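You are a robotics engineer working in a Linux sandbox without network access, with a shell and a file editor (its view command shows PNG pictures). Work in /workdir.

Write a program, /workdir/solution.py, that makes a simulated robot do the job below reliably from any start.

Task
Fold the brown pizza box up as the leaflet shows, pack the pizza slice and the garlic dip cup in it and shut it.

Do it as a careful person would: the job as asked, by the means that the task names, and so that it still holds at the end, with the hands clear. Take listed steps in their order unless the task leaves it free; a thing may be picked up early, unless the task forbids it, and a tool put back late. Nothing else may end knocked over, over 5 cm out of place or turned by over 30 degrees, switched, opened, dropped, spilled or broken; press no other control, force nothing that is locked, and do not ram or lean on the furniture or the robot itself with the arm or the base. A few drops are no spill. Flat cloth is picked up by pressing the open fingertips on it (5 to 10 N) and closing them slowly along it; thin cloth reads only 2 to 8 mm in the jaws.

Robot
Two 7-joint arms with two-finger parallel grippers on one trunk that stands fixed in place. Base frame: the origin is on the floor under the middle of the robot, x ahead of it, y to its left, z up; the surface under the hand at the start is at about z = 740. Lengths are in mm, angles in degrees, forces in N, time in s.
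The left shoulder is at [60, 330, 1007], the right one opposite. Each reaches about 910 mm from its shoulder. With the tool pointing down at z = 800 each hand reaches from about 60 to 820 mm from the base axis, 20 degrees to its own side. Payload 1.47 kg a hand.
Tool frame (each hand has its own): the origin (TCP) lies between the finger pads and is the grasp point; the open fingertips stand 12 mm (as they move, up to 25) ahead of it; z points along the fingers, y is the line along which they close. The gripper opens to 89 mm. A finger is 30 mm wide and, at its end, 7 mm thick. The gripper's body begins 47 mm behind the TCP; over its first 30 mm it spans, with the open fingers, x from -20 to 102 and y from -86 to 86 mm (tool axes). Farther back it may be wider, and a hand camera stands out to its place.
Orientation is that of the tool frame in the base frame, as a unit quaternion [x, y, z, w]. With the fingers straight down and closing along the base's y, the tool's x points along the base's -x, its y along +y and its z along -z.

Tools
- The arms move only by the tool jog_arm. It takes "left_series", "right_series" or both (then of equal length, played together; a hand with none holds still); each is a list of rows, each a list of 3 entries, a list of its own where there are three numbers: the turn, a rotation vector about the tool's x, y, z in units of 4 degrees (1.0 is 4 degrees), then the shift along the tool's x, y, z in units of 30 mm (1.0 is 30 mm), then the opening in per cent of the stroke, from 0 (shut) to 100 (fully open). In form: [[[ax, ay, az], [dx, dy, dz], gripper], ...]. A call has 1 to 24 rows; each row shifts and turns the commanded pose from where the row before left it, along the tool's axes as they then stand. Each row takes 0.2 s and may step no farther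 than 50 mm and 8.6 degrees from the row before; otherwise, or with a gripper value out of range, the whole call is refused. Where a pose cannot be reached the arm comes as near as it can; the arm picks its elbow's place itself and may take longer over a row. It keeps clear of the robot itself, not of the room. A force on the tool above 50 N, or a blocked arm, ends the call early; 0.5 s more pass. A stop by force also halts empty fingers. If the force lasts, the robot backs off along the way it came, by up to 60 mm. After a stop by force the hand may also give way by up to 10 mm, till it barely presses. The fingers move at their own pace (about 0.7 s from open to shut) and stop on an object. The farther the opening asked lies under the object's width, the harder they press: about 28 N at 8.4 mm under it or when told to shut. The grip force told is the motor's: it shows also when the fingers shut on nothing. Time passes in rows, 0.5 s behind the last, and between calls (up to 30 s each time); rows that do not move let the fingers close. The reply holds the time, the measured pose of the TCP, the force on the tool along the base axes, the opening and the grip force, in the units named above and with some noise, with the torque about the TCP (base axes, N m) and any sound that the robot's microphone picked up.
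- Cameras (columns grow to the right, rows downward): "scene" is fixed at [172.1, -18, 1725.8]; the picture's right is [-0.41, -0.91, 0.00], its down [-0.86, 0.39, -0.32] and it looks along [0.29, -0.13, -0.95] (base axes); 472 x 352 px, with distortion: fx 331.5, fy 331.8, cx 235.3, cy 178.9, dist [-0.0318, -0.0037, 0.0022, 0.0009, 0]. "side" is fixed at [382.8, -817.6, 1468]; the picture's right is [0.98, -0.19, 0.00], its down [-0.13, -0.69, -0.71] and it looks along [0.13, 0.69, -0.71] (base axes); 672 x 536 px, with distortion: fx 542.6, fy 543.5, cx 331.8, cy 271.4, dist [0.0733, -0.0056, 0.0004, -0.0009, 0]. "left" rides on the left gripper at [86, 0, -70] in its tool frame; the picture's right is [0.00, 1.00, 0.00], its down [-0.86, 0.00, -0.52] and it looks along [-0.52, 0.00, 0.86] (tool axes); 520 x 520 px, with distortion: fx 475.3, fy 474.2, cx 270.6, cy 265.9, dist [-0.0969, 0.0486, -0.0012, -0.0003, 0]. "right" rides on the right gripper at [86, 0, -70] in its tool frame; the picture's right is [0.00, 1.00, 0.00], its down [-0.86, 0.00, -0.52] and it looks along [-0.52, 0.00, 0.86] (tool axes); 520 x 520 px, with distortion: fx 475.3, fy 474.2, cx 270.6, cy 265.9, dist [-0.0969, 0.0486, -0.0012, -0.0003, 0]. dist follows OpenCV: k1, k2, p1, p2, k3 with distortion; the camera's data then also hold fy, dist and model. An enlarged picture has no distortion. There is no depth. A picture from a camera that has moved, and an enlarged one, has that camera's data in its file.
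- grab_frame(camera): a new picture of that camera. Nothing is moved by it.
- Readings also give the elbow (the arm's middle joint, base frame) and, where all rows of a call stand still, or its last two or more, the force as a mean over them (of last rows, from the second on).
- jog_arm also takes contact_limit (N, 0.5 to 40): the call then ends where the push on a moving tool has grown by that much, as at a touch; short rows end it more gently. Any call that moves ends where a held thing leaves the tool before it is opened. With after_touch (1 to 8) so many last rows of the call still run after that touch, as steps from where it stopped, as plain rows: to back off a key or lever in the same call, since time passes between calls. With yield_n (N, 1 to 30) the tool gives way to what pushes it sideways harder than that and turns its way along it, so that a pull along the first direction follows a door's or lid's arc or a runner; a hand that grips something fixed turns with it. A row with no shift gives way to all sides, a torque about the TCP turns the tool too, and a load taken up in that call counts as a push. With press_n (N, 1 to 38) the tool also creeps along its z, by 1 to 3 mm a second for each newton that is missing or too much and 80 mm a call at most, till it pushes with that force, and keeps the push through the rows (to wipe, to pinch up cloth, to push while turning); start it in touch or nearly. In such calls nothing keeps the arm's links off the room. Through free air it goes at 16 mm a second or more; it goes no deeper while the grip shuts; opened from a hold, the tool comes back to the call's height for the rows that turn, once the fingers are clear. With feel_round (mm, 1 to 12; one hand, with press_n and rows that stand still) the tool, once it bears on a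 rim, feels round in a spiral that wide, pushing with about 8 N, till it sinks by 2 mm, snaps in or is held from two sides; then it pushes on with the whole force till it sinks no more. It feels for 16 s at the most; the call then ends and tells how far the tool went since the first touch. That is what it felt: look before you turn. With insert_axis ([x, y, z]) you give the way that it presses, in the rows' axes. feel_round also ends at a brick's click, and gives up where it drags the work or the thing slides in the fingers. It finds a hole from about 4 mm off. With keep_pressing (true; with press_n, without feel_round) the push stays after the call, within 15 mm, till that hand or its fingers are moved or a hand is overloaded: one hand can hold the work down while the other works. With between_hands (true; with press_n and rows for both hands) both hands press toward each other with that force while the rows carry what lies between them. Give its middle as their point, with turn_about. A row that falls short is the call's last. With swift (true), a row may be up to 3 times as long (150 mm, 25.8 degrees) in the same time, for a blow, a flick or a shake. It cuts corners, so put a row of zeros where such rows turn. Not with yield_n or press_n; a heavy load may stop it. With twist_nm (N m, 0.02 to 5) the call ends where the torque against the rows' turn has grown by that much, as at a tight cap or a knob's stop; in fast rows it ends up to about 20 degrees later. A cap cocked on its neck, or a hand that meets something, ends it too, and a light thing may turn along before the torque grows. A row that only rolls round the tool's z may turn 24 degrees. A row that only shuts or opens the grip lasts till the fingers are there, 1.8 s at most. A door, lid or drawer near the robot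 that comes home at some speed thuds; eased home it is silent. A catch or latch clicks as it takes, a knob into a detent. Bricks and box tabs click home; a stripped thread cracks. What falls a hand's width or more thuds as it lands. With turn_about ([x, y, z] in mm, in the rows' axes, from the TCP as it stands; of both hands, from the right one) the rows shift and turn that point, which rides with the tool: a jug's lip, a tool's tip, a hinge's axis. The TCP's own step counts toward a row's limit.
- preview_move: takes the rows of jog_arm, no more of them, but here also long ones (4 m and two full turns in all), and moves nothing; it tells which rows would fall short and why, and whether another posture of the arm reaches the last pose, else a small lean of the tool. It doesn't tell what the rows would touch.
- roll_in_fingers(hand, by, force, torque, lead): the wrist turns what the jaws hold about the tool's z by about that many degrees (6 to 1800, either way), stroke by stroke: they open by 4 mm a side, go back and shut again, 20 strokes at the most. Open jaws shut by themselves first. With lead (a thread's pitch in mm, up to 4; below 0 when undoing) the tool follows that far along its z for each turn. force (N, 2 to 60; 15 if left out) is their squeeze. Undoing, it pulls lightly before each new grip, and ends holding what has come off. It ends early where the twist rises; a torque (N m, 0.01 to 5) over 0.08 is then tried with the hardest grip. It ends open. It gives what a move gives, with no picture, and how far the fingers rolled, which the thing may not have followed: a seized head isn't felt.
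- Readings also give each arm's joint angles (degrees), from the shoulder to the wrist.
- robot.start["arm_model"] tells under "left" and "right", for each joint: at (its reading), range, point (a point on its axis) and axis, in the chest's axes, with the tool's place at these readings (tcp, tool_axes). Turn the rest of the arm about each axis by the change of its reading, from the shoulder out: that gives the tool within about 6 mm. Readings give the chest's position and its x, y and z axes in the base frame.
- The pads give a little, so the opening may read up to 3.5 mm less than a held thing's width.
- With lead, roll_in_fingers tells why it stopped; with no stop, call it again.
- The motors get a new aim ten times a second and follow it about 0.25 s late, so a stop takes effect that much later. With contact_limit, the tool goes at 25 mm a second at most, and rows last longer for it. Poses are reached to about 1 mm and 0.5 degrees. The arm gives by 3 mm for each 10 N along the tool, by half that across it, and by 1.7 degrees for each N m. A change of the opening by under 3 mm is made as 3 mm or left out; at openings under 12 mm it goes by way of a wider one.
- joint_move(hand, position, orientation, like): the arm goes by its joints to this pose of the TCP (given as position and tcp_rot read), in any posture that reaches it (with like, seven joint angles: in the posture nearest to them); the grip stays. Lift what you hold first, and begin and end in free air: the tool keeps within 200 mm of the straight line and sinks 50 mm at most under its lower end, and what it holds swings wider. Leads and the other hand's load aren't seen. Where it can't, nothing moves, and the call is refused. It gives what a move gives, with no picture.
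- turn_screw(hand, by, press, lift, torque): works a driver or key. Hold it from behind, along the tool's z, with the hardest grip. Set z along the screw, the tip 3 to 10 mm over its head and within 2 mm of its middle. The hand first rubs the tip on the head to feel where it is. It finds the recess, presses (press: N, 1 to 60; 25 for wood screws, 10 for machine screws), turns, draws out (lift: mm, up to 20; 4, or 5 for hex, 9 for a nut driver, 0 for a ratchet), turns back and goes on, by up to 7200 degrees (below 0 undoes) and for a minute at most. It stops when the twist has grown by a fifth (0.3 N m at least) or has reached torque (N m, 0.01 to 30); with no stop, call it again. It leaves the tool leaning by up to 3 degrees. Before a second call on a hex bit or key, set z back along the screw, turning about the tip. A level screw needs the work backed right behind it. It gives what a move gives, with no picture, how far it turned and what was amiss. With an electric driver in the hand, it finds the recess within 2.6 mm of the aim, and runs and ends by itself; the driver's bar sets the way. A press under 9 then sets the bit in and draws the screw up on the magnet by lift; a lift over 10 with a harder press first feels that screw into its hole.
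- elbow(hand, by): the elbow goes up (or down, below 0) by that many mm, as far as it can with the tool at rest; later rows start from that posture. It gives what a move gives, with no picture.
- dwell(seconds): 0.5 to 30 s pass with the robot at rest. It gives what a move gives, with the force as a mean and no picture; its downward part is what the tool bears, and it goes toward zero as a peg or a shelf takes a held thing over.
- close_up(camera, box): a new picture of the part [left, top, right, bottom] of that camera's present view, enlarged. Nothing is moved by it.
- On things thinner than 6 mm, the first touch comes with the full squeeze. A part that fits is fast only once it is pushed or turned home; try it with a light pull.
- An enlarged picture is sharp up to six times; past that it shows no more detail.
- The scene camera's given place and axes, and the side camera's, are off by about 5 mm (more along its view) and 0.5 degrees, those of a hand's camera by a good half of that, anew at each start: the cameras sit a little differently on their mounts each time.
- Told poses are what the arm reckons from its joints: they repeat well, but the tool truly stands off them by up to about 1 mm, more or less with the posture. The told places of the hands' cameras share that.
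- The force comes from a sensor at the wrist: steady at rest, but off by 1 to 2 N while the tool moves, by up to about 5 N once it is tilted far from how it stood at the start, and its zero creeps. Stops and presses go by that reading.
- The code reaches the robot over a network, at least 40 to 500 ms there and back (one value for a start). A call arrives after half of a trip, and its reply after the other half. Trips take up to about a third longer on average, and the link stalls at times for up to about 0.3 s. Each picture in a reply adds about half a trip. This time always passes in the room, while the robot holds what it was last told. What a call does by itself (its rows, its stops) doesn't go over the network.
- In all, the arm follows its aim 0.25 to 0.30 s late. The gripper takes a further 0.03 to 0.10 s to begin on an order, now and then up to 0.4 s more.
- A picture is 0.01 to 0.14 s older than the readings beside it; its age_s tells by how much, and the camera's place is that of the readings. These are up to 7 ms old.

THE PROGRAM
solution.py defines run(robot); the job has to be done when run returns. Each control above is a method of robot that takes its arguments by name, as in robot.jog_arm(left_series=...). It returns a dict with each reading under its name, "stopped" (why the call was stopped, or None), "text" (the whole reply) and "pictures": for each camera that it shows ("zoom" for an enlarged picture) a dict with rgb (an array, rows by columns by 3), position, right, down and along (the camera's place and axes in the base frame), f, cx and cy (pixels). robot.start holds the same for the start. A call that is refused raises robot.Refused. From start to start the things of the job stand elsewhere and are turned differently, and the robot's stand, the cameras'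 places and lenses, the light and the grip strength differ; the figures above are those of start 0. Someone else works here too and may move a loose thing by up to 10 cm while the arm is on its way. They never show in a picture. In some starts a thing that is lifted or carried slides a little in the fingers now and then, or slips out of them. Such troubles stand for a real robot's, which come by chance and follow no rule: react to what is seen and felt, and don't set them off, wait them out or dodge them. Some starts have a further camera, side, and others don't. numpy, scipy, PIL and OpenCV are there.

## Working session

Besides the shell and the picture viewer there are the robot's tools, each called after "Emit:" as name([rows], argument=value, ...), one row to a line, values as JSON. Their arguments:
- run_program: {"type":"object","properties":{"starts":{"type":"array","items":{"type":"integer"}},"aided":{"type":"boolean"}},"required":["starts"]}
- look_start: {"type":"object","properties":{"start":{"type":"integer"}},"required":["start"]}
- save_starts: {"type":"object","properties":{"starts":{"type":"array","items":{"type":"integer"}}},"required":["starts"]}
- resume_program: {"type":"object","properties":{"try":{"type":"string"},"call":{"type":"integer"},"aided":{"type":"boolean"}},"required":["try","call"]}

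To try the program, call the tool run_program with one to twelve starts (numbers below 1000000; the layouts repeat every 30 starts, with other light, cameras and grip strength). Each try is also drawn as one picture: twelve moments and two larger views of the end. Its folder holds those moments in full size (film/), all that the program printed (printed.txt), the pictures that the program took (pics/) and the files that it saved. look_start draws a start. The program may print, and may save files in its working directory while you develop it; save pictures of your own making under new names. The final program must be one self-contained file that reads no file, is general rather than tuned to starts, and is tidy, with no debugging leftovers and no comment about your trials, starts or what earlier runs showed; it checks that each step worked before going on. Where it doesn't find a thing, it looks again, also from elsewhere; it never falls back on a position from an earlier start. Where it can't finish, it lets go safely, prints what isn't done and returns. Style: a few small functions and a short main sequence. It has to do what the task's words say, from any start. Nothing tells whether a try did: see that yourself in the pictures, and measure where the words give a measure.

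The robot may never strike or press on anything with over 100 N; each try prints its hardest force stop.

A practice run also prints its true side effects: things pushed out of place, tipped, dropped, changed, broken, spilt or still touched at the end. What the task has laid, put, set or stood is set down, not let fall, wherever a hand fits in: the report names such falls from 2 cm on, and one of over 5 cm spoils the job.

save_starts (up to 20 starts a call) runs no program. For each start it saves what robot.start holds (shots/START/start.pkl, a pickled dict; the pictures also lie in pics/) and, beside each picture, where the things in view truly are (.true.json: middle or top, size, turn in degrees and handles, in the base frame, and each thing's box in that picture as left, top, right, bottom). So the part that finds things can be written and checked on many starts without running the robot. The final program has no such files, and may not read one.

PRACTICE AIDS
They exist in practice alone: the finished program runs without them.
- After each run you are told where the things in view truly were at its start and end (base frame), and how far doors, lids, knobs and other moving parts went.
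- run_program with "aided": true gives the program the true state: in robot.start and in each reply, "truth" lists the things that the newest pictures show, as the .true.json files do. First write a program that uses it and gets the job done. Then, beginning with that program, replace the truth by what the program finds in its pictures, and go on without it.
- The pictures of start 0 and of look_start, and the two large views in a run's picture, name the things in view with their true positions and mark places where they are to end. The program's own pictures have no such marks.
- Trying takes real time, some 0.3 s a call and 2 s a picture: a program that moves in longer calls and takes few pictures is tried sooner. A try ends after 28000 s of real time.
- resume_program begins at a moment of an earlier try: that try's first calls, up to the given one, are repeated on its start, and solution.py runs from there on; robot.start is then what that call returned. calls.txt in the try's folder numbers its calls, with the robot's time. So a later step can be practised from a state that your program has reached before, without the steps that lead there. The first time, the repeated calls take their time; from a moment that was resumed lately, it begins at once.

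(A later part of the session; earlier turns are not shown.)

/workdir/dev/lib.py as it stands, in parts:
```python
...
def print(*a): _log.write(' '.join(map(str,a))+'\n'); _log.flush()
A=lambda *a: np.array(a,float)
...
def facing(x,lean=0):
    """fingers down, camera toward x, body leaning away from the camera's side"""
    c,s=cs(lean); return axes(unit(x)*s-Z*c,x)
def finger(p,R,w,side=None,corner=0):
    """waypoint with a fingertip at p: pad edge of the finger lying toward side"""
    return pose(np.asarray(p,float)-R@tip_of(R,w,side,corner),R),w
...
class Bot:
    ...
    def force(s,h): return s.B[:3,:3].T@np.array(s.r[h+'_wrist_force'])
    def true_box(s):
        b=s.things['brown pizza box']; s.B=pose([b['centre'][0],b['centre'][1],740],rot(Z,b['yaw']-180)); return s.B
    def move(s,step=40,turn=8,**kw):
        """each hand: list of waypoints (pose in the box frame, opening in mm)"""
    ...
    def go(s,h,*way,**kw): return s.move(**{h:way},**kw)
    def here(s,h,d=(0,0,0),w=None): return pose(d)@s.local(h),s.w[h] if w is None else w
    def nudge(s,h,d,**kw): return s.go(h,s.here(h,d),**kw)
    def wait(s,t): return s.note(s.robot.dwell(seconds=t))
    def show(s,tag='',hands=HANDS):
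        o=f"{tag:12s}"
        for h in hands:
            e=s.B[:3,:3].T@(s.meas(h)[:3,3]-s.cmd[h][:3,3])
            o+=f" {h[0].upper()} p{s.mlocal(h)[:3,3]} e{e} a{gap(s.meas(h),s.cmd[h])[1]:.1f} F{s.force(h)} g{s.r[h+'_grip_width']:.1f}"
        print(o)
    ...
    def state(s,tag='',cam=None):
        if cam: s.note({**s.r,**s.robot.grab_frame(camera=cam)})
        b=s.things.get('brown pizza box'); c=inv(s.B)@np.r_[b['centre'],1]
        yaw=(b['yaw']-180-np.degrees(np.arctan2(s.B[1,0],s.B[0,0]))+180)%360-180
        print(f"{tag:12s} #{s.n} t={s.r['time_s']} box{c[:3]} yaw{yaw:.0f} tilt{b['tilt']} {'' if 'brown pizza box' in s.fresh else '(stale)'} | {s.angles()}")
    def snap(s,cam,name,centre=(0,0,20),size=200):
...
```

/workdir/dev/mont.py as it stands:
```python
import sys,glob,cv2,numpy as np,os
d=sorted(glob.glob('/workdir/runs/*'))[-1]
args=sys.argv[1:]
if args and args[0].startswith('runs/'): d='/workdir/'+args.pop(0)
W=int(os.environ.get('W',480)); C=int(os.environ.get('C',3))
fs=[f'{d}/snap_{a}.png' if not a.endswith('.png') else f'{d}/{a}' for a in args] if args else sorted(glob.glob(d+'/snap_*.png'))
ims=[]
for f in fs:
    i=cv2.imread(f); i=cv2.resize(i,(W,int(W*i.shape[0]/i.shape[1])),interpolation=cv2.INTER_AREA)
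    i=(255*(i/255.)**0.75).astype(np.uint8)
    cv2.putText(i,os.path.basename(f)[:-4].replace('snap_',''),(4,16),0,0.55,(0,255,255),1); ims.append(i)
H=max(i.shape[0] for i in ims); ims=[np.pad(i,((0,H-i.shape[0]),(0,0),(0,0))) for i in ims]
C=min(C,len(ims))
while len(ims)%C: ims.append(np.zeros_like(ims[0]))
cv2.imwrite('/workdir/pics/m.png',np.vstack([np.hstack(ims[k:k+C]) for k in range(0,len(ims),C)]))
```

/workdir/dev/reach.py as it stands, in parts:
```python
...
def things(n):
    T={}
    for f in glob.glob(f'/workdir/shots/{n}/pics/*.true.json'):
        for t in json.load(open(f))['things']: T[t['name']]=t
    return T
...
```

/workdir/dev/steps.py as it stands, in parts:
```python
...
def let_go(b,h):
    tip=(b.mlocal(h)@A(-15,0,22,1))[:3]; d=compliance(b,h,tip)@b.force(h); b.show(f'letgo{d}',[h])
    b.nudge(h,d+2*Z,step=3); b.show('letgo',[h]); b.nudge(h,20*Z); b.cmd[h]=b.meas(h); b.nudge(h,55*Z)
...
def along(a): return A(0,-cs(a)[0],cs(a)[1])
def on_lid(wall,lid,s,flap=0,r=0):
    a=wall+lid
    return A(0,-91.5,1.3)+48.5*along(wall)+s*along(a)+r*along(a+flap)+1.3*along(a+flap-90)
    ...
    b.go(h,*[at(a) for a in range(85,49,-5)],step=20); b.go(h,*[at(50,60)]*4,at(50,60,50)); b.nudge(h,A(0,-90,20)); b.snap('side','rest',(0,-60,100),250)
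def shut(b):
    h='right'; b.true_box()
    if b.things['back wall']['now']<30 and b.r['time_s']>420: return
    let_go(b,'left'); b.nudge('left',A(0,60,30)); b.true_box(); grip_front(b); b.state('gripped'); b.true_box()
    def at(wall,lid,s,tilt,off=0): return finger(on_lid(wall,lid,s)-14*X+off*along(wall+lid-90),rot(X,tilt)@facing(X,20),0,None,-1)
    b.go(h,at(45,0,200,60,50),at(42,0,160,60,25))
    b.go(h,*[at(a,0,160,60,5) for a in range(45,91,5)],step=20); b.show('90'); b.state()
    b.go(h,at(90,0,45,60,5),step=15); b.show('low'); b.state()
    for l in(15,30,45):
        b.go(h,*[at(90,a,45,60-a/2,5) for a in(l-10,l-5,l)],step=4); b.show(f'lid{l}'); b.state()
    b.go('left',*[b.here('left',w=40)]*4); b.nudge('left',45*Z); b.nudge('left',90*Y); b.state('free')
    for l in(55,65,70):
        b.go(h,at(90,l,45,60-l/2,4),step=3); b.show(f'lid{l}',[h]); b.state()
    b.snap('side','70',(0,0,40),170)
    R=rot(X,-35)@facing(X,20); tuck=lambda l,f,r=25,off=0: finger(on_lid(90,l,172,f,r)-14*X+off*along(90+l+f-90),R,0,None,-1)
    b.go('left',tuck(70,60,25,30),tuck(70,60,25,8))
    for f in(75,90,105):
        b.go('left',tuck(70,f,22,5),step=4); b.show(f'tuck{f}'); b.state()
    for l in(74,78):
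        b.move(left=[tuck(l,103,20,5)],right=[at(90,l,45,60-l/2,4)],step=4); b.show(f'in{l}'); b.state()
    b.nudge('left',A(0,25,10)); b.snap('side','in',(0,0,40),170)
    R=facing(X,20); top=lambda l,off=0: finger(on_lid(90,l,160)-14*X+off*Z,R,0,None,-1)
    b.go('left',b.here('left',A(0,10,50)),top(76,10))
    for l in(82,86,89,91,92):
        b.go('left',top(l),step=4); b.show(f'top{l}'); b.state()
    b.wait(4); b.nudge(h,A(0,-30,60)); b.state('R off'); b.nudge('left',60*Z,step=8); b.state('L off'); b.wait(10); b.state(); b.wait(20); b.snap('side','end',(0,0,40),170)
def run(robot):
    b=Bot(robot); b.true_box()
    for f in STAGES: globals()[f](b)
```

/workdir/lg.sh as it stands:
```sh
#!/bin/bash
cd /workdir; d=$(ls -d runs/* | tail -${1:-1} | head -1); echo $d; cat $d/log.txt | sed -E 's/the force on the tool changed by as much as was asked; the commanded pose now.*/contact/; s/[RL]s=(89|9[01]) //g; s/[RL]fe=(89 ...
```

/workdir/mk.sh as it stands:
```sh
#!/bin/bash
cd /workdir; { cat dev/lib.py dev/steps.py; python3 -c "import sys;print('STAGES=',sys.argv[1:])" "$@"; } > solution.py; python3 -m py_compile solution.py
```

```bash
cd /workdir; ./lg.sh | sed -E 's/ e\[[^]]*\] a[0-9.]+//g'; W=500 C=2 python3 dev/mont.py
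```

```text
runs/034_start1
letgo[ 6. -7. 28.2] L p[ -3.8 -172.8 29.4] F[-2.5 2.4 33.8] g37.9
letgo L p[ -2.6 -174.4 30.9] F[ 0.3 -0.5 2.7] g35.3
 #5 t=397.4 box[-0. 0. 2.] yaw0 tilt0 | Rbe=88 Rw=94 Lw=94 fl=67
hold[-0.3 -0.3 -0.1] L p[-0.6 35.7 29.7] F[ 1.3 -2.1 13.7] g44.4
keep L p[-0.6 35.6 29.6] F[ 0.5 -1.7 15.9] g44.4
0 R p[ 13.2 -323.2 40.5] F[ 0.2 -1.3 -0.1] g3.1
 #11 t=408.2 box[-0. 0. 1.] yaw0 tilt0 | Rbe=88 Rw=94 Lw=94 fl=75
30 L p[-0.6 36.1 29.9] F[ 1.2 -1.4 13.9] g44.4 R p[ 13. -282.5 151.3] F[-0.1 2. -2.2] g2.9
 #12 t=411.5 box[-0. 0. 2.] yaw0 tilt0 | Rbe=88 Lbe=87 lid=12 Lw=94 fl=58
60 L p[-0.6 36.1 29.7] F[ 0.7 -1.6 14.5] g44.4 R p[ 13.7 -188.2 229.8] F[ 0.2 0.2 -1.5] g2.9
 #13 t=414.7 box[-0. 0. 2.] yaw0 tilt0 | Rbe=88 Lbe=88 lid=12 Lw=94 fl=47
90 L p[-0.7 36. 29.6] F[ 0.1 -1.4 14.7] g44.9 R p[ 13.3 -60.7 247.1] F[ 2.1 -0.1 0.2] g3.1
 #14 t=418.0 box[-1. -0.1 1. ] yaw0 tilt0 | Rbe=89 bw=82 lid=10 Lw=94 fl=48
up L p[-0.8 36.1 29.6] F[ 0.1 -1. 14.7] g44.9 R p[ 13.2 -60.5 247. ] F[1.8 0.1 0.6] g3.1
 #15 t=422.8 box[-1. -0.1 1. ] yaw0 tilt0 | Rbe=89 bw=83 lid=10 Lw=94 fl=48
rest #20 t=431.1 box[-1.1 0.9 1. ] yaw0 tilt0 | Rbe=88 Lbe=87 bw=34 Lw=94 fl=54
letgo[ 2.9 -3.1 9. ] L p[ 0.1 35.4 29.6] F[ 0.1 -1.1 14.5] g44.4
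letgo L p[ 0.8 34. 31.2] F[ 0.3 0.1 -0.1] g44.4
front L p[-8.5 88.4 42.3] F[ 0.1 -0.2 0.2] g9.6
gripped #26 t=443.3 box[1. 0.1 2. ] yaw0 tilt0 | Rbe=88 Lbe=87 bw=34 lid=-1 Lw=94 fl=54
90 L p[-9.5 88.5 42. ] F[-0. 0.4 0.2] g9.6 R p[ -8. -121.1 223. ] F[ 0.2 -0.4 -0.4] g0.0
 #28 t=450.2 box[0. 0. 2.] yaw0 tilt0 | Rbe=89 bw=84 lid=7 Rw=94 Lw=94 fl=59
low L p[-9.7 88.6 42. ] F[-0.2 0.8 0.2] g9.6 R p[ -8.3 -120.6 108.9] F[ 0.6 -1. -0.2] g0.0
 #29 t=453.4 box[0. 0. 2.] yaw0 tilt0 | Rbe=89 Lbe=89 bw=86 lid=6 Rw=94 Lw=94
lid15 L p[-9.6 89. 41.9] F[-0.9 2.3 0.7] g9.6 R p[ -8.1 -107.3 112.3] F[ 0.2 -2.1 0.5] g0.0
 #30 t=455.4 box[0. 0. 2.] yaw0 tilt0 | Rbe=90 Lbe=90 bw=90 lid=11 Rw=94 Lw=94
lid30 L p[-9.4 89.3 42.1] F[0.1 3. 0.2] g9.6 R p[ -8.1 -93.6 111.7] F[ 0.4 -2.9 0.8] g0.0
 #31 t=457.4 box[0.9 1.1 2. ] yaw0 tilt0 | Rbe=90 Lbe=90 bw=91 lid=24 Rw=94 Lw=94
lid45 L p[-8.6 92.5 42. ] F[-0.1 6.3 0.1] g9.6 R p[ -6.8 -83.1 110.9] F[-0.5 -8.4 8.7] g0.0
 #32 t=459.5 box[1.8 4.1 1. ] yaw1 tilt0 | Rbe=91 Lbe=91 bw=91 lid=30 Rw=94 Lw=94
free #35 t=464.1 box[ 2.3 70.2 1. ] yaw-1 tilt0 | Rbe=88 Lbe=88 bw=65 lid=17 Rw=94 Lw=94 fl=67
lid55 R p[ -7.8 -70.8 103.4] F[-0.3 -0. -0.1] g0.0
 #36 t=465.9 box[ 6.1 94.4 1. ] yaw-3 tilt0 | Rbe=88 Lbe=88 bw=61 lid=16 Rw=94 Lw=94 fl=67
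lid65 R p[ -7.9 -64.4 98.8] F[-0.5 -0.1 0.1] g0.0
 #37 t=467.4 box[ 8.4 106.6 2. ] yaw-4 tilt0 | Rbe=88 Lbe=88 bw=60 lid=16 Rw=94 Lw=94 fl=67
lid70 R p[ -8.7 -61.4 95.8] F[ 0.1 0.2 -0.2] g0.0
 #38 t=468.6 box[ 10. 114.7 1. ] yaw-5 tilt0 | Rbe=88 Lbe=88 bw=59 lid=16 Rw=94 Lw=94 fl=67
70 #39 t=468.6 box[ 10. 114.7 1. ] yaw-5 tilt0 | Rbe=88 Lbe=88 bw=59 lid=16 Rw=94 Lw=94 fl=67
tuck75 L p[ -7.9 103.6 117.4] F[ 0. -0.3 0.3] g0.0 R p[ -8.2 -60.9 95.7] F[0. 0. 0.] g0.0
 #41 t=472.4 box[ 10.7 120.7 1. ] yaw-5 tilt0 | Rbe=88 Lbe=88 bw=57 lid=16 Rw=94 Lw=94 fl=67
tuck90 L p[ -7.9 99.7 112.7] F[0.1 0. 0.2] g0.0 R p[ -8.2 -60.8 95.6] F[-0. 0.1 -0.1] g0.0
 #42 t=473.6 box[ 10.5 123.7 1. ] yaw-5 tilt0 | Rbe=88 Lbe=88 bw=57 lid=15 Rw=94 Lw=94 fl=67
tuck105 L p[ -8.2 94. 110.5] F[ 0. -0.2 0. ] g0.0 R p[ -8.2 -60.8 95.6] F[-0. 0.1 -0.1] g0.0
 #43 t=474.8 box[ 10.5 124.7 1. ] yaw-6 tilt0 | Rbe=88 Lbe=88 bw=56 lid=15 Rw=94 Lw=94 fl=67
in74 L p[ -8.3 97.7 100.4] F[ 0. -0.2 0.2] g0.0 R p[ -8.6 -59.4 92.9] F[-0. 0.2 -0.2] g0.0
 #44 t=476.3 box[ 11.3 127.8 1. ] yaw-6 tilt0 | Rbe=88 Lbe=88 bw=56 lid=15 Rw=94 Lw=94 fl=67
in78 L p[-8.1 98.1 88.8] F[ 0.2 -0.2 0.1] g0.0 R p[ -8.3 -56.9 90.4] F[-0. 0.3 -0.1] g0.0
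 #45 t=477.9 box[ 12.1 132.8 1. ] yaw-6 tilt0 | Rbe=88 Lbe=88 bw=55 lid=15 Rw=94 Lw=94 fl=67
in #47 t=478.9 box[ 12. 133.8 1. ] yaw-6 tilt0 | Rbe=88 bw=55 lid=15 Rw=94 Lw=94 fl=67
top82 L p[ -8. 66.7 101.6] F[ 0.4 -0.2 0.3] g0.0 R p[ -8.3 -56.9 90.5] F[-0.2 0.2 0. ] g0.0
 #49 t=485.4 box[ 12.8 138.9 1. ] yaw-7 tilt0 | Rbe=88 Lbe=88 bw=54 lid=15 Rw=94 Lw=94 fl=67
top86 L p[-8.9 67.3 90.2] F[ 0.3 -0.2 0.3] g0.0 R p[ -8.3 -56.9 90.4] F[-0.2 0.3 0. ] g0.0
 #50 t=486.9 box[ 12.8 138.9 1. ] yaw-7 tilt0 | Rbe=88 Lbe=88 bw=54 lid=15 Rw=94 Lw=94 fl=67
top89 L p[-8.1 67.8 81.3] F[ 0.2 -0.1 0. ] g0.0 R p[ -8.3 -56.8 90.5] F[-0.4 0.3 0. ] g0.0
 #51 t=488.3 box[ 12.7 139.9 1. ] yaw-7 tilt0 | Rbe=88 Lbe=88 bw=53 lid=15 Rw=94 Lw=94 fl=67
top91 L p[-8.5 67.9 76.5] F[ 0.2 -0.1 0.5] g0.0 R p[ -8.3 -56.9 90.4] F[-0.2 0.2 -0.2] g0.0
 #52 t=489.5 box[ 12.7 139.9 1. ] yaw-7 tilt0 | Rbe=88 Lbe=88 bw=53 lid=15 Rw=94 Lw=94 fl=67
top92 L p[-8.4 68.2 73.4] F[0.3 0.2 0.5] g0.0 R p[ -8.3 -56.9 90.5] F[-0.3 0.2 0. ] g0.0
 #53 t=490.5 box[ 12.7 139.9 1. ] yaw-7 tilt0 | Rbe=88 Lbe=88 bw=53 lid=15 Rw=94 Lw=94 fl=67
R off #55 t=496.7 box[ 12.6 140.9 1. ] yaw-7 tilt0 | Rbe=88 Lbe=88 bw=50 lid=14 Rw=94 Lw=94 fl=67
L off #56 t=499.1 box[ 12.6 141.9 1. ] yaw-7 tilt0 | Rbe=88 Lbe=88 bw=50 lid=14 Rw=94 Lw=94 fl=67
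 #57 t=509.9 box[ 12.6 141.9 1. ] yaw-7 tilt0 | Rbe=88 Lbe=88 bw=50 lid=14 Rw=94 Lw=94 fl=67
end #59 t=530.7 box[ 12.5 142.9 1. ] yaw-7 tilt0 | Rbe=88 Lbe=88 bw=50 lid=14 Rw=94 Lw=94 fl=67
```

View /workdir/pics/m.png

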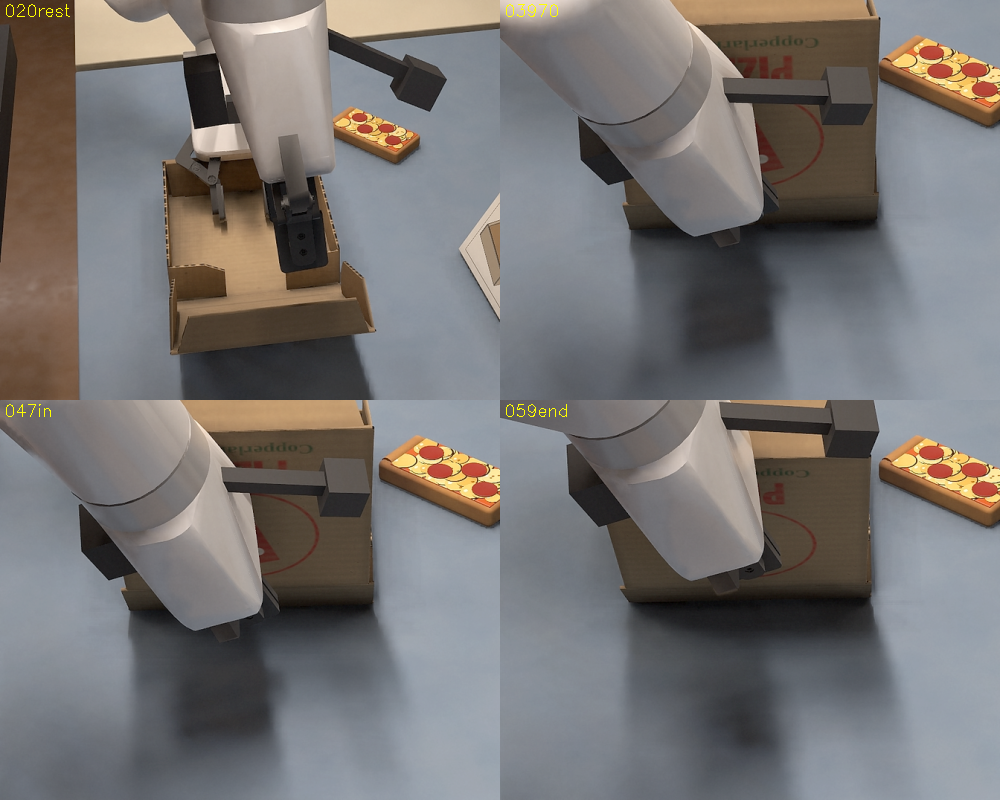

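```bash
cd /workdir; python3 - <<'E'
s=open('dev/steps.py').read()
a=s.index('def shut(b)'); e=s.index('def run(robot)')
s=s[:a]+'''def shut(b):
    h='right'; b.true_box()
    def at(wall,lid,s,lean,off=0): return finger(on_lid(wall,lid,s)+off*along(wall+lid-90),facing(Y,lean),50,None,1 if wall+lid+lean<180 else -1)
    RL=facing(-Y,50); L=lambda p: finger(p,RL,50,None,1)
    let_go(b,'left'); b.go('left',L([0,135,110]),L([0,105,42]),L([0,94,42]))
    b.go(h,finger([0,-330,110],facing(Y,60),50,None,1),at(25,0,160,60,10))
    b.go(h,*[at(a,0,160,60) for a in range(30,86,5)],step=20); b.show('90'); b.state()
    b.go(h,at(88,0,45,60),step=15); b.show('low'); b.state()
    for l in(20,30,40,50,60,70):
        b.go(h,*[at(90,a,45,60-a) for a in(l-5,l)],step=4); b.show(f'lid{l}'); b.state()
        if np.linalg.norm(b.force(h))>10 and b.r['time_s']>420 and b.things['lid']['now']<l-8:
            b.snap('side','stall',(-80,-80,50),60); b.snap('side','stall',(80,-80,50),60); b.snap('left','stall'); return
    b.snap('side','70',(0,0,40),170)
    tuck=lambda l,f,r=22,off=0: L(on_lid(90,l,172,f,r)+off*along(90+l+f-90))
    b.nudge('left',30*Y); b.state('free'); b.go('left',tuck(70,55,22,25),tuck(70,55,22,4))
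    for f in(75,90,105):
        b.go('left',tuck(70,f),step=4); b.show(f'tuck{f}'); b.state()
    for l in(74,78):
        b.move(left=[tuck(l,101,18)],right=[at(90,l,45,-10)],step=4); b.show(f'in{l}'); b.state()
    b.nudge('left',A(0,25,10)); b.snap('side','in',(0,0,40),170)
    R=facing(-Y,40); top=lambda l,off=0: finger(on_lid(90,l,160)+off*Z,R,50,None,-1)
    b.go('left',b.here('left',A(0,10,60)),top(76,10))
    for l in(82,86,89,91,92):
        b.go('left',top(l),step=4); b.show(f'top{l}'); b.state()
    b.wait(4); b.nudge(h,A(0,-30,60)); b.state('R off'); b.nudge('left',60*Z,step=8); b.state('L off'); b.wait(10); b.state(); b.wait(20); b.snap('side','end',(0,0,40),170)
'''+s[e:]
s=s.replace("at(90,a,45,60-a) for","at(90,a,45,60-a*.6) for").replace("at(90,l,45,-10)","at(90,l,45,60-l*.6)").replace("facing(Y,lean),50,None,1 if wall+lid+lean<180 else -1)","facing(Y,lean),50,None,1 if lid+lean>90 or True else -1)")
open('dev/steps.py','w').write(s)
E
python3 - <<'E'
import numpy as np
# which tip corner leads along the lid's inward normal
for l,lean in[(0,60),(30,42),(50,30),(70,18),(70,40),(70,60)]:
    a=np.radians(90+l); n=np.array([np.sin(a),np.cos(a)]); x=np.array([np.cos(np.radians(lean)),np.sin(np.radians(lean))]); print(l,lean,round(x@n,2))
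E
```

```text
0 60 0.5
30 42 0.31
50 30 0.17
70 18 0.03
70 40 -0.34
70 60 -0.64
```

```bash
cd /workdir; python3 - <<'E'
s=open('dev/steps.py').read()
a=s.index("    def at(wall,lid,s,lean,off=0)"); e=s.index("    RL=facing")
s=s[:a]+'''    def at(wall,lid,s,off=0):
        R=facing(Y,60-lid*.2); n=along(wall+lid-90)
        return finger(on_lid(wall,lid,s)+n*(off+15*abs(R[:,0]@n)),R,50)
'''+s[e:]
s=s.replace("at(25,0,160,60,10)","at(25,0,150,10)").replace("at(a,0,160,60)","at(a,0,150)").replace("at(88,0,45,60)","at(88,0,50)").replace("at(90,a,45,60-a*.6)","at(90,a,50)").replace("at(90,l,45,60-l*.6)","at(90,l,50)")
s=s.replace("finger([0,-330,110],facing(Y,60),50,None,1)","finger([0,-340,200],facing(Y,30),50),finger([0,-330,60],facing(Y,60),50)")
open('dev/steps.py','w').write(s)
E
./mk.sh sides front_ears front_wall roll back_ears wings flap to_front back_wall shut; python3 dev/mock.py 1; grep  "#" /tmp/mock/log.txt | cut -c1-18 | grep -v "^  " | tail -8 | tr '\n' ' '; ./mk.sh to_front back_wall shut
```

```text
start 1 calls 250 time 424 close {185: 14, 186: 4, 187: 4, 188: 2, 189: 3} short []
flap         #193  rest         #215  70           #229  free         #230  in           #238  R off        #246  L off        #247  end          #250  
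```

Emit:
resume_program(try="032_start1", call=195, aided=true)

```text
start 1: the program ran to its end; ended at 525 s after 55 calls; force stops 3, the hardest at 55 N; side effects: none; picture: runs/035_start1/film.png
truly, at the start (base frame, mm): brown pizza box middle [450.0, -114.0, 741.0], turned 177.0 degrees; pizza slice middle [629.0, 47.0, 750.0], turned 40.0 degrees; brown pizza box inside top [449.0, -116.0, 743.0], turned 177.0 degrees; garlic dip cup middle [530.0, 166.0, 752.0], turned -55.0 degrees; brown pizza box back wall middle [443.0, -229.0, 741.0], turned to -0.0 degrees (shut 90.0, open 0.0); brown pizza box inner wall middle [459.0, 56.0, 741.0], turned to 0.0 degrees (shut 90.0, open 0.0); brown pizza box right side middle [339.0, -108.0, 741.0], turned to 0.0 degrees (shut 90.0, open 0.0); brown pizza box right back ear middle [333.0, -223.0, 741.0], turned to 0.0 degrees (shut 90.0, open 0.0); brown pizza box wall top middle [457.0, 29.0, 741.0], turned to -0.0 degrees (shut 90.0, open 0.0); brown pizza box left side middle [560.0, -120.0, 741.0], turned to 0.0 degrees (shut 90.0, open 0.0); brown pizza box left back ear middle [554.0, -235.0, 741.0], turned to 0.0 degrees (shut 90.0, open 0.0); brown pizza box front wall middle [456.0, 2.0, 741.0], turned to -0.0 degrees (shut 90.0, open 0.0); brown pizza box right front ear middle [345.0, 9.0, 741.0], turned to -0.0 degrees (shut 90.0, open 0.0); brown pizza box lid middle [437.0, -340.0, 741.0], turned to 0.0 degrees (shut 90.0, open 0.0); brown pizza box right lid wing middle [337.0, -338.0, 741.0], turned to 0.0 degrees (shut 90.0, open 0.0); brown pizza box left front ear middle [566.0, -2.0, 741.0], turned to -0.0 degrees (shut 90.0, open 0.0)
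truly, at the end (base frame, mm): brown pizza box middle [446.0, -110.0, 741.0], turned 177.0 degrees; pizza slice middle [629.0, 47.0, 750.0], turned 40.0 degrees; brown pizza box inside top [446.0, -112.0, 743.0], turned 177.0 degrees; garlic dip cup middle [530.0, 166.0, 752.0], turned -55.0 degrees; brown pizza box lid flap middle [451.0, -32.0, 808.0], turned to 88.2 degrees (shut 90.0, open 0.0); brown pizza box lid middle [446.0, -121.0, 808.0], turned to 81.2 degrees (shut 90.0, open 0.0); brown pizza box back wall middle [441.0, -203.0, 766.0], turned to 86.2 degrees (shut 90.0, open 0.0); brown pizza box wall top middle [451.0, -22.0, 789.0], turned to 94.3 degrees (shut 90.0, open 0.0); brown pizza box right back ear middle [382.0, -196.0, 765.0], turned to 89.4 degrees (shut 90.0, open 0.0); brown pizza box left back ear middle [501.0, -202.0, 765.0], turned to 89.4 degrees (shut 90.0, open 0.0); brown pizza box inner wall middle [451.0, -26.0, 765.0], turned to 84.8 degrees (shut 90.0, open 0.0); brown pizza box front wall middle [451.0, -19.0, 766.0], turned to 89.4 degrees (shut 90.0, open 0.0); brown pizza box left lid wing middle [527.0, -118.0, 791.0], turned to 92.9 degrees (shut 90.0, open 0.0); brown pizza box right lid wing middle [365.0, -109.0, 791.0], turned to 92.8 degrees (shut 90.0, open 0.0); brown pizza box right front ear middle [394.0, -19.0, 765.0], turned to 89.6 degrees (shut 90.0, open 0.0); brown pizza box left side middle [532.0, -115.0, 766.0], turned to 91.0 degrees (shut 90.0, open 0.0)
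truly, parts that move: brown pizza box back wall turns from 90 (shut) to 0 (open) degrees: -0 at the start, -0.2 to 90.6 on the way, 86.2 at the end; brown pizza box inner wall turns from 90 (shut) to 0 (open) degrees: 0 at the start, 0 to 94.9 on the way, 84.8 at the end; brown pizza box right side turns from 90 (shut) to 0 (open) degrees: 0 at the start, 0 to 90.4 on the way, 90.4 at the end; brown pizza box right back ear turns from 90 (shut) to 0 (open) degrees: 0 at the start, 0 to 90.1 on the way, 89.4 at the end; brown pizza box wall top turns from 90 (shut) to 0 (open) degrees: -0 at the start, -0 to 95.2 on the way, 94.3 at the end; brown pizza box left side turns from 90 (shut) to 0 (open) degrees: 0 at the start, 0 to 91 on the way, 91 at the end; brown pizza box left back ear turns from 90 (shut) to 0 (open) degrees: 0 at the start, 0 to 90.1 on the way, 89.4 at the end; brown pizza box front wall turns from 90 (shut) to 0 (open) degrees: -0 at the start, -0 to 90.5 on the way, 89.4 at the end
```

```bash
cd /workdir; ./lg.sh | sed -E 's/ e\[[^]]*\] a[0-9.]+//g' | tail -n +16; W=500 C=2 python3 dev/mont.py
```

```text
 #15 t=424.4 box[-1. -0.1 1. ] yaw0 tilt0 | Rbe=89 bw=83 lid=10 Lw=94 fl=48
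rest #20 t=431.9 box[-1. -0.1 1. ] yaw0 tilt0 | Rbe=88 Lbe=87 bw=34 Lw=94 fl=54
letgo[ 2.8 -2.6 9.2] L p[-0.2 35.5 29.8] F[-0.7 0.1 15.4] g42.7
letgo L p[ 0.2 35.3 31.3] F[0.1 0. 0.1] g45.1
90 L p[ -0.2 121.8 45.5] F[0.3 0.8 0.6] g49.9 R p[ 0. -137.6 209.6] F[ 0.1 -0.1 -0.5] g48.5
 #26 t=447.7 box[-0.9 -1.1 6. ] yaw0 tilt3 | Lbe=89 bw=78 lid=6 Rw=94 Lw=94 fl=54
low L p[ 0. 122.1 45.5] F[-0.5 1.2 0.9] g48.5 R p[ -0.1 -123.3 110.3] F[-0.2 -0.6 0.6] g48.5
 #27 t=450.0 box[-1.1 0.9 1. ] yaw0 tilt0 | Rbe=89 Lbe=89 bw=84 lid=7 Rw=94 Lw=94 fl=55
lid20 L p[ 0.1 122.5 45.4] F[0.2 2.5 0.1] g48.5 R p[ 0.2 -98.2 111. ] F[-0.2 -2.2 -0.2] g48.7
 #28 t=452.4 box[-1.1 0.9 2. ] yaw0 tilt1 | Rbe=90 Lbe=90 bw=90 lid=18 Rw=94 Lw=94 fl=55
lid30 L p[ 0.4 121.8 45.5] F[-0.2 2.1 -0.4] g48.5 R p[ 0.2 -87.5 107.9] F[ 0.5 -2.1 0.5] g48.7
 #29 t=454.0 box[-1.1 0.9 3. ] yaw0 tilt1 | Rbe=90 Lbe=90 bw=90 lid=28 Rw=94 Lw=94 fl=55
lid40 L p[ 0.7 122.3 45.5] F[-0.3 2.9 0.3] g48.5 R p[ 0.1 -79. 103.2] F[ 0.3 -3.1 0.2] g48.7
 #30 t=455.6 box[-1.1 1.9 2. ] yaw0 tilt0 | Rbe=90 Lbe=90 bw=91 lid=37 Rw=94 Lw=94
lid50 L p[ 0.8 122.8 45.6] F[0. 3.5 0.3] g48.5 R p[ 0.6 -73.7 99.9] F[ 0.5 -2.7 1.8] g48.7
 #31 t=456.9 box[-0.2 3. 1. ] yaw0 tilt0 | Rbe=90 Lbe=90 bw=90 lid=45 Rw=94 Lw=94
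lid60 L p[ 0.9 122.6 45.6] F[0.2 3.2 0.1] g48.5 R p[ 0.3 -68.9 95.8] F[ 0.7 -3.3 1.8] g48.7
 #32 t=458.1 box[-0.1 2. 1. ] yaw0 tilt0 | Rbe=90 Lbe=90 bw=91 lid=55 Rw=94 Lw=94 fl=55
lid70 L p[ 0.9 122.6 45.6] F[0. 3.2 0.2] g48.5 R p[ 0.4 -63.6 90.6] F[ 0.1 -2.8 1.9] g48.7
 #33 t=459.3 box[-0.1 2. 1. ] yaw0 tilt0 | Rbe=90 Lbe=90 bw=90 lid=67 Rw=94 Lw=94 fl=55
70 #34 t=459.3 box[-0.1 2. 1. ] yaw0 tilt0 | Rbe=90 Lbe=90 bw=90 lid=67 Rw=94 Lw=94 fl=55
free #35 t=460.9 box[-1.2 2.9 1. ] yaw0 tilt0 | Rbe=90 Lbe=90 bw=90 lid=67 Rw=94 Lw=94 fl=55
tuck75 L p[ 0.3 111.5 94.6] F[0.1 1.3 0.7] g48.5 R p[ 0.1 -63.3 90.3] F[-0.2 -0.7 0.6] g48.7
 #37 t=463.8 box[-1.1 1.9 1. ] yaw0 tilt0 | Rbe=90 Lbe=90 bw=90 lid=70 Rw=94 Lw=94 fl=82
tuck90 L p[ 0.7 107.3 92. ] F[-0. 2.1 0.9] g48.5 R p[ 0.3 -63.4 90.4] F[ 0.1 -1.6 0.7] g48.7
 #38 t=465.0 box[-1.1 1.9 1. ] yaw0 tilt0 | Rbe=90 Lbe=90 bw=89 lid=71 Rw=94 Lw=94 fl=93
tuck105 L p[ 0.4 102.3 90.6] F[0.6 2.8 0.9] g48.5 R p[ 0.2 -63.6 90.6] F[-0.1 -2.3 1.2] g48.7
 #39 t=466.2 box[-1.1 1.9 1. ] yaw0 tilt0 | Rbe=90 Lbe=90 bw=88 lid=72 Rw=94 Lw=94 fl=103
in74 L p[ 0.4 104.5 82.9] F[ 0.4 2.3 -0.2] g48.5 R p[ 0.4 -61.6 88.8] F[-0.4 -1.9 4.7] g48.7
 #40 t=467.6 box[-1.1 1.9 1. ] yaw0 tilt0 | Rbe=90 Lbe=90 bw=89 lid=74 Rw=94 Lw=94 fl=103
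in78 L p[ 0.4 106.5 71.9] F[-0.3 2.3 0.8] g48.5 R p[ 0.5 -61. 86.4] F[-0. -1.8 5.1] g48.7
 #41 t=469.0 box[-1.1 1.9 1. ] yaw0 tilt0 | Rbe=90 Lbe=90 bw=88 lid=78 Rw=94 Lw=94 fl=101
in #43 t=470.8 box[-1.1 1.9 1. ] yaw0 tilt0 | Rbe=90 Lbe=90 bw=88 lid=78 Rw=94 Lw=94 fl=90
top82 L p[ 2. 68.3 112.7] F[-4. -0.3 19.7] g49.9 R p[ 0.5 -61.7 85.9] F[-0.1 -3.4 3.2] g48.7
 #45 t=475.3 box[-1.1 1.9 1. ] yaw0 tilt0 | Rbe=89 Lbe=89 bw=86 lid=81 Rw=94 Lw=94 fl=88
top86 L p[ 2.9 68.1 111.1] F[-7. 1. 35.8] g53.5 R p[ 0.1 -61.1 86.2] F[ 1.2 -2.1 2.4] g48.7
 #46 t=477.2 box[-1.1 1.9 1. ] yaw0 tilt0 | fw=89 wt=95 iw=85 Rbe=89 Lbe=89 bw=86 lid=81 Rw=93 Lw=93 fl=88
 stopped: stopped in row 3 (left hand): the force on the tool passed its limit at 50 N (the readings are from after the stop); the commanded pose is now the measured one
top89 L p[ 4.9 68.1 112.2] F[-0.9 0.5 3.7] g49.9 R p[ -0.1 -60.7 86.4] F[-0.2 0.1 0.5] g48.5
 #47 t=478.9 box[-0.1 2. 1. ] yaw0 tilt0 | fw=89 wt=95 iw=85 Rbe=89 Lbe=89 bw=86 lid=81 Rw=93 Lw=93 fl=88
 stopped: stopped in row 10 (left hand): the force on the tool passed its limit at 55 N (the readings are from after the stop); the commanded pose is now the measured one
top91 L p[ 6.1 67. 112.1] F[-0.5 0.8 4.3] g49.9 R p[ 0.1 -60.9 86.3] F[-0.8 0.2 3.5] g48.5
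 #48 t=481.5 box[-0.1 2. 1. ] yaw0 tilt0 | fw=89 wt=95 iw=85 Rbe=89 Lbe=89 bw=86 lid=81 Rw=93 Lw=93 fl=88
 stopped: stopped in row 10 (left hand): the force on the tool passed its limit at 55 N (the readings are from after the stop); the commanded pose is now the measured one
top92 L p[ 7.7 65.8 111.7] F[-0.7 0.4 3.8] g49.9 R p[ 0.1 -60.9 86.2] F[-0.8 0.2 2.9] g48.5
 #49 t=484.2 box[-0.1 2. 1. ] yaw0 tilt0 | fw=89 wt=95 iw=85 Rbe=89 Lbe=89 bw=86 lid=81 Rw=93 Lw=93 fl=88
R off #51 t=490.2 box[-0.1 2. 1. ] yaw0 tilt0 | fw=89 wt=95 iw=85 Rbe=89 Lbe=89 bw=86 lid=81 Rw=93 Lw=93 fl=88
L off #52 t=492.6 box[-0.2 3. 1. ] yaw0 tilt0 | fw=89 wt=94 iw=85 Rbe=89 Lbe=89 bw=86 lid=81 Rw=93 Lw=93 fl=88
 #53 t=503.4 box[-0.2 3. 1. ] yaw0 tilt0 | fw=89 wt=94 iw=85 Rbe=89 Lbe=89 bw=86 lid=81 Rw=93 Lw=93 fl=88
end #55 t=524.2 box[-0.2 3. 1. ] yaw0 tilt0 | fw=89 wt=94 iw=85 Rbe=89 Lbe=89 bw=86 lid=81 Rw=93 Lw=93 fl=88
```

View /workdir/pics/m.png

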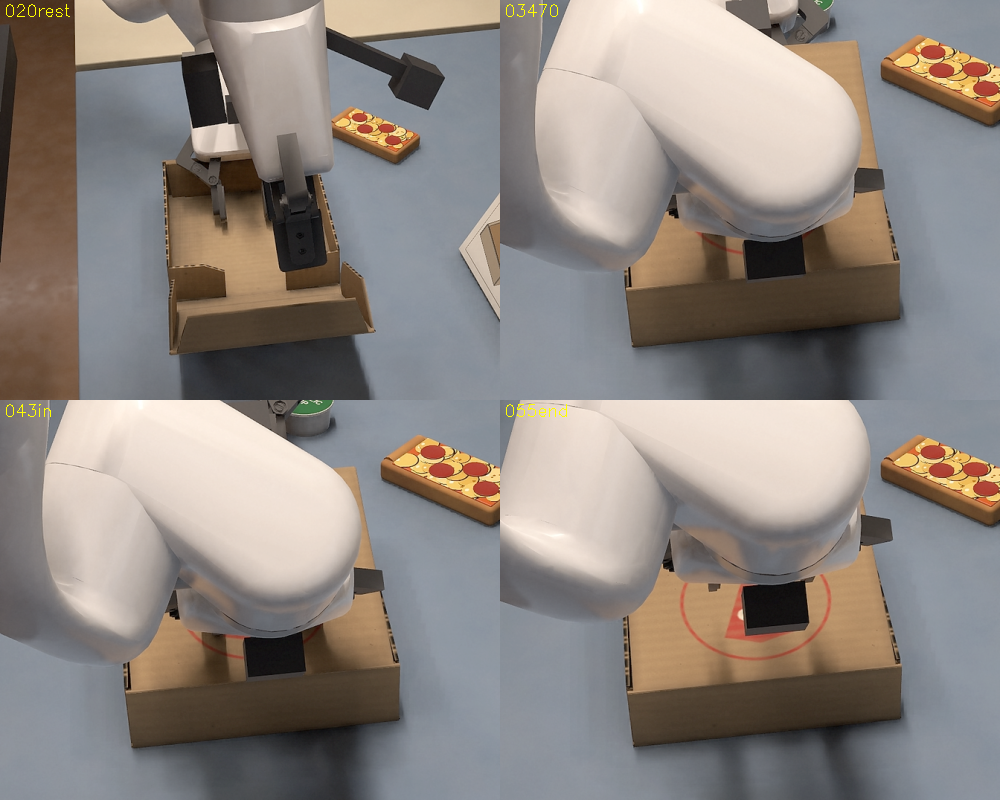

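```bash
cd /workdir; python3 - <<'E'
s=open('dev/steps.py').read()
a=s.index("    for l in(20,30,40,50,60,70):"); e=s.index('def run(robot)')
s=s[:a]+'''    b.go(h,*[at(90,a,50) for a in range(10,71,5)],step=4); b.show('70'); b.state()
    RT=facing(-Y,30); tuck=lambda l,f,r=23,off=0: finger(on_lid(90,l,172,f,r)+off*along(90+l+f-90),RT,50,None,1)
    b.nudge('left',30*Y); b.state('free'); b.go('left',tuck(68,55,23,30),tuck(68,55,23,10))
    b.go('left',*[tuck(70,f) for f in(70,85,102)],step=4); b.show('tuck'); b.state()
    for l in(75,79):
        b.move(left=[tuck(l,100,21)],right=[at(90,l+2,50)],step=4); b.show(f'in{l}'); b.state()
    b.nudge('left',A(0,20,8),step=5); b.show('out'); b.state()
    R=facing(-Y,35); top=lambda l,off=0: finger(on_lid(90,l,160)+off*Z,R,50,None,-1)
    b.go('left',b.here('left',A(0,10,50)),top(76,8))
    b.nudge(h,A(0,-30,60)); b.state('R off')
    b.go('left',top(84),step=4,contact_limit=10); b.show('top'); b.state()
    b.go('left',top(96),step=4,contact_limit=10); b.show('top'); b.state()
    b.go('left',b.here('left',-3*Z),step=4); b.wait(4); b.show('top'); b.state()
    b.nudge('left',60*Z,step=8); b.state('L off'); b.wait(10); b.state(); b.wait(30); b.state()
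    b.move(left=[b.here('left',A(0,100,80))],right=[b.here(h,A(0,-150,100))]); b.snap('side','end',(0,0,40),170)
'''+s[e:]
open('dev/steps.py','w').write(s)
E
./mk.sh sides front_ears front_wall roll back_ears wings flap to_front back_wall shut; python3 dev/mock.py 1; grep  "#" /tmp/mock/log.txt | cut -c1-18 | grep -v "^  " | tail -8 | tr '\n' ' '; ./mk.sh to_front back_wall shut
```

```text
start 1 calls 240 time 433 close {185: 14, 186: 4, 187: 4, 188: 2, 189: 3} short []
released     #189  creased      #192  flap         #193  rest         #215  free         #224  R off        #231  L off        #236  end          #240  
```

Emit:
resume_program(try="032_start1", call=195, aided=true)

```text
start 1: the program ran to its end; ended at 525 s after 45 calls; force stops 0; side effects: none; picture: runs/036_start1/film.png
truly, at the start (base frame, mm): brown pizza box middle [450.0, -114.0, 741.0], turned 177.0 degrees; pizza slice middle [629.0, 47.0, 750.0], turned 40.0 degrees; brown pizza box inside top [449.0, -116.0, 743.0], turned 177.0 degrees; garlic dip cup middle [530.0, 166.0, 752.0], turned -55.0 degrees; brown pizza box back wall middle [443.0, -229.0, 741.0], turned to -0.0 degrees (shut 90.0, open 0.0); brown pizza box inner wall middle [459.0, 56.0, 741.0], turned to 0.0 degrees (shut 90.0, open 0.0); brown pizza box right side middle [339.0, -108.0, 741.0], turned to 0.0 degrees (shut 90.0, open 0.0); brown pizza box right back ear middle [333.0, -223.0, 741.0], turned to 0.0 degrees (shut 90.0, open 0.0); brown pizza box wall top middle [457.0, 29.0, 741.0], turned to -0.0 degrees (shut 90.0, open 0.0); brown pizza box left side middle [560.0, -120.0, 741.0], turned to 0.0 degrees (shut 90.0, open 0.0); brown pizza box left back ear middle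 [554.0, -235.0, 741.0], turned to 0.0 degrees (shut 90.0, open 0.0); brown pizza box front wall middle [456.0, 2.0, 741.0], turned to -0.0 degrees (shut 90.0, open 0.0); brown pizza box right front ear middle [345.0, 9.0, 741.0], turned to -0.0 degrees (shut 90.0, open 0.0); brown pizza box lid middle [437.0, -340.0, 741.0], turned to 0.0 degrees (shut 90.0, open 0.0); brown pizza box right lid wing middle [337.0, -338.0, 741.0], turned to 0.0 degrees (shut 90.0, open 0.0); brown pizza box left front ear middle [566.0, -2.0, 741.0], turned to -0.0 degrees (shut 90.0, open 0.0)
truly, at the end (base frame, mm): brown pizza box middle [445.0, -106.0, 741.0], turned 177.0 degrees; pizza slice middle [629.0, 47.0, 750.0], turned 40.0 degrees; brown pizza box inside top [445.0, -108.0, 743.0], turned 177.0 degrees; garlic dip cup middle [530.0, 166.0, 752.0], turned -55.0 degrees; brown pizza box lid flap middle [441.0, -179.0, 964.0], turned to 9.4 degrees (shut 90.0, open 0.0); brown pizza box wall top middle [451.0, -18.0, 790.0], turned to 84.4 degrees (shut 90.0, open 0.0); brown pizza box lid middle [439.0, -207.0, 862.0], turned to 53.9 degrees (shut 90.0, open 0.0); brown pizza box front wall middle [451.0, -14.0, 766.0], turned to 89.4 degrees (shut 90.0, open 0.0); brown pizza box inner wall middle [450.0, -22.0, 767.0], turned to 94.7 degrees (shut 90.0, open 0.0); brown pizza box right front ear middle [394.0, -14.0, 765.0], turned to 89.6 degrees (shut 90.0, open 0.0); brown pizza box left lid wing middle [521.0, -193.0, 861.0], turned to 93.5 degrees (shut 90.0, open 0.0); brown pizza box right lid wing middle [360.0, -184.0, 861.0], turned to 93.5 degrees (shut 90.0, open 0.0); brown pizza box back wall middle [439.0, -213.0, 760.0], turned to 50.1 degrees (shut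 90.0, open 0.0); brown pizza box left side middle [531.0, -111.0, 766.0], turned to 91.0 degrees (shut 90.0, open 0.0); brown pizza box right side middle [359.0, -101.0, 766.0], turned to 90.4 degrees (shut 90.0, open 0.0); brown pizza box left back ear middle [499.0, -199.0, 765.0], turned to 87.8 degrees (shut 90.0, open 0.0)
truly, parts that move: brown pizza box back wall turns from 90 (shut) to 0 (open) degrees: -0 at the start, -0.2 to 90.5 on the way, 50.1 at the end; brown pizza box inner wall turns from 90 (shut) to 0 (open) degrees: 0 at the start, 0 to 94.9 on the way, 94.7 at the end; brown pizza box right side turns from 90 (shut) to 0 (open) degrees: 0 at the start, 0 to 90.4 on the way, 90.4 at the end; brown pizza box right back ear turns from 90 (shut) to 0 (open) degrees: 0 at the start, 0 to 90.1 on the way, 89.3 at the end; brown pizza box wall top turns from 90 (shut) to 0 (open) degrees: -0 at the start, -0 to 84.4 on the way, 84.4 at the end; brown pizza box left side turns from 90 (shut) to 0 (open) degrees: 0 at the start, 0 to 91 on the way, 91 at the end; brown pizza box left back ear turns from 90 (shut) to 0 (open) degrees: 0 at the start, 0 to 90.1 on the way, 87.8 at the end; brown pizza box front wall turns from 90 (shut) to 0 (open) degrees: -0 at the start, -0 to 90.5 on the way, 89.4 at the end
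```

```bash
cd /workdir; ./lg.sh | sed -E 's/ e\[[^]]*\] a[0-9.]+//g' | tail -n +24; W=500 C=2 python3 dev/mont.py
```

```text
70 L p[ 0.2 122.6 45.2] F[ 0.1 2.2 -0.1] g50.9 R p[ 0.9 -64. 90.5] F[ 0.9 -2.5 1.9] g50.9
 #28 t=454.2 box[0.9 2. 1. ] yaw0 tilt0 | Rbe=90 Lbe=90 bw=90 lid=66 Rw=94 Lw=94 fl=55
free #29 t=455.2 box[-0.2 3. 1. ] yaw0 tilt0 | Rbe=90 Lbe=90 bw=90 lid=66 Rw=94 Lw=94 fl=55
tuck L p[ 1. 100.4 98.7] F[0.7 2.4 0.7] g50.9 R p[ 0.1 -63.7 90.4] F[-0. -1.8 1.1] g50.9
 #31 t=459.6 box[-0. 0. 1.] yaw0 tilt0 | Rbe=90 Lbe=90 bw=89 lid=70 Rw=94 Lw=94 fl=99
in75 L p[ 0.5 103.1 85.7] F[-0.1 1.8 -0.3] g50.4 R p[ 1. -60.8 87.7] F[ 0.3 -1.6 4.8] g50.9
 #32 t=461.8 box[ 1.2 -2.9 1. ] yaw1 tilt0 | Rbe=90 Lbe=90 bw=90 lid=75 Rw=94 Lw=94 fl=95
in79 L p[ 1.6 104.7 76.7] F[0.1 3.5 3.9] g50.9 R p[ 1.5 -60.1 86.4] F[-1.9 -3.8 9. ] g50.9
 #33 t=463.2 box[ 1.2 -2.9 1. ] yaw1 tilt0 | Rbe=90 Lbe=90 bw=90 lid=76 Rw=94 Lw=94 fl=94
out L p[ 0.1 124.3 81.7] F[-0.1 -0.1 0.2] g50.4 R p[ 1.6 -59.8 86.4] F[-1.6 -2.8 8.9] g50.9
 #34 t=465.2 box[ 1.1 -1.9 1. ] yaw1 tilt0 | Rbe=90 Lbe=90 bw=90 lid=76 Rw=94 Lw=94 fl=94
R off #36 t=468.2 box[ 0.1 -2. 1. ] yaw0 tilt0 | Rbe=90 Lbe=90 bw=89 lid=74 Rw=94 Lw=94 fl=67
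top L p[ 0.8 68.7 95.1] F[-0. 0.4 1.1] g50.9 R p[ 0.2 -89.3 143. ] F[ 0.2 0.1 -0.3] g49.9
 #37 t=470.6 box[ 0.1 -2. 1. ] yaw0 tilt0 | Rbe=90 bw=90 lid=84 Rw=94 Lw=94 fl=57
top L p[ 0.8 68.7 81.8] F[0.1 0.1 1. ] g50.4 R p[ 0.2 -89.3 143. ] F[ 0.1 0.4 -0.3] g49.9
 #38 t=472.8 box[ 0.1 -2. 1. ] yaw1 tilt0 | Rbe=90 bw=88 lid=91 Rw=94 Lw=94 fl=4
top L p[ 1.3 68.8 81.4] F[-0.9 -0.4 4.7] g50.9 R p[ 0.2 -89.3 143.1] F[ 0.2 0.3 -0.4] g49.9
 #40 t=478.6 box[ 0.1 -2. 1. ] yaw1 tilt0 | Rbe=90 bw=88 lid=91 Rw=94 Lw=94 fl=3
L off #41 t=481.0 box[-1.1 0.9 1. ] yaw0 tilt0 | Rbe=89 Lbe=89 bw=85 lid=74 Rw=94 Lw=94 fl=8
 #42 t=491.8 box[-1.1 0.9 1. ] yaw0 tilt0 | Rbe=89 Lbe=89 bw=85 lid=74 Rw=94 Lw=94 fl=8
 #43 t=522.5 box[-1.1 0.9 1. ] yaw0 tilt0 | Rbe=89 Lbe=89 bw=85 lid=74 Rw=94 Lw=94 fl=8
end #45 t=524.4 box[-2.4 6.9 1. ] yaw0 tilt0 | Lbe=88 bw=50 lid=54 Rw=94 Lw=94 fl=9
```

View /workdir/pics/m.png

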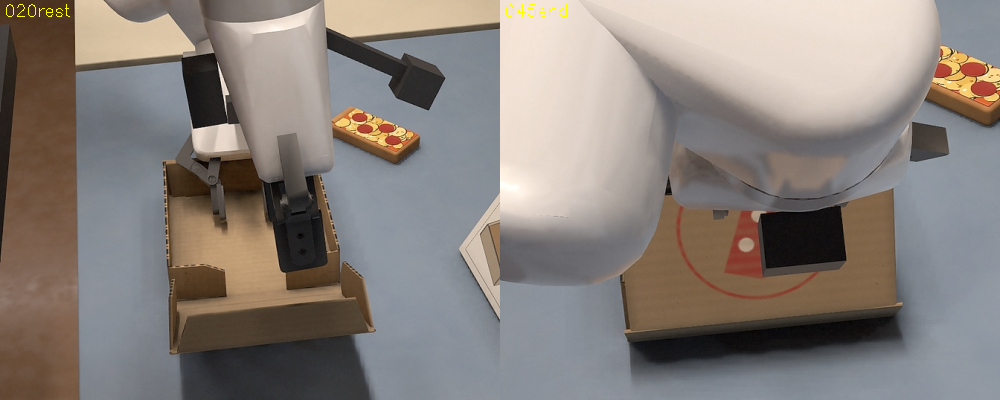

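```bash
cd /workdir; python3 - <<'E'
s=open('dev/steps.py').read()
s=s.replace("for f in(70,85,102)]","for f in(70,85,100,118)]").replace("tuck(l,100,21)","tuck(l,118,21)")
open('dev/steps.py','w').write(s)
E
./mk.sh to_front back_wall shut
```

```text
(no output)
```

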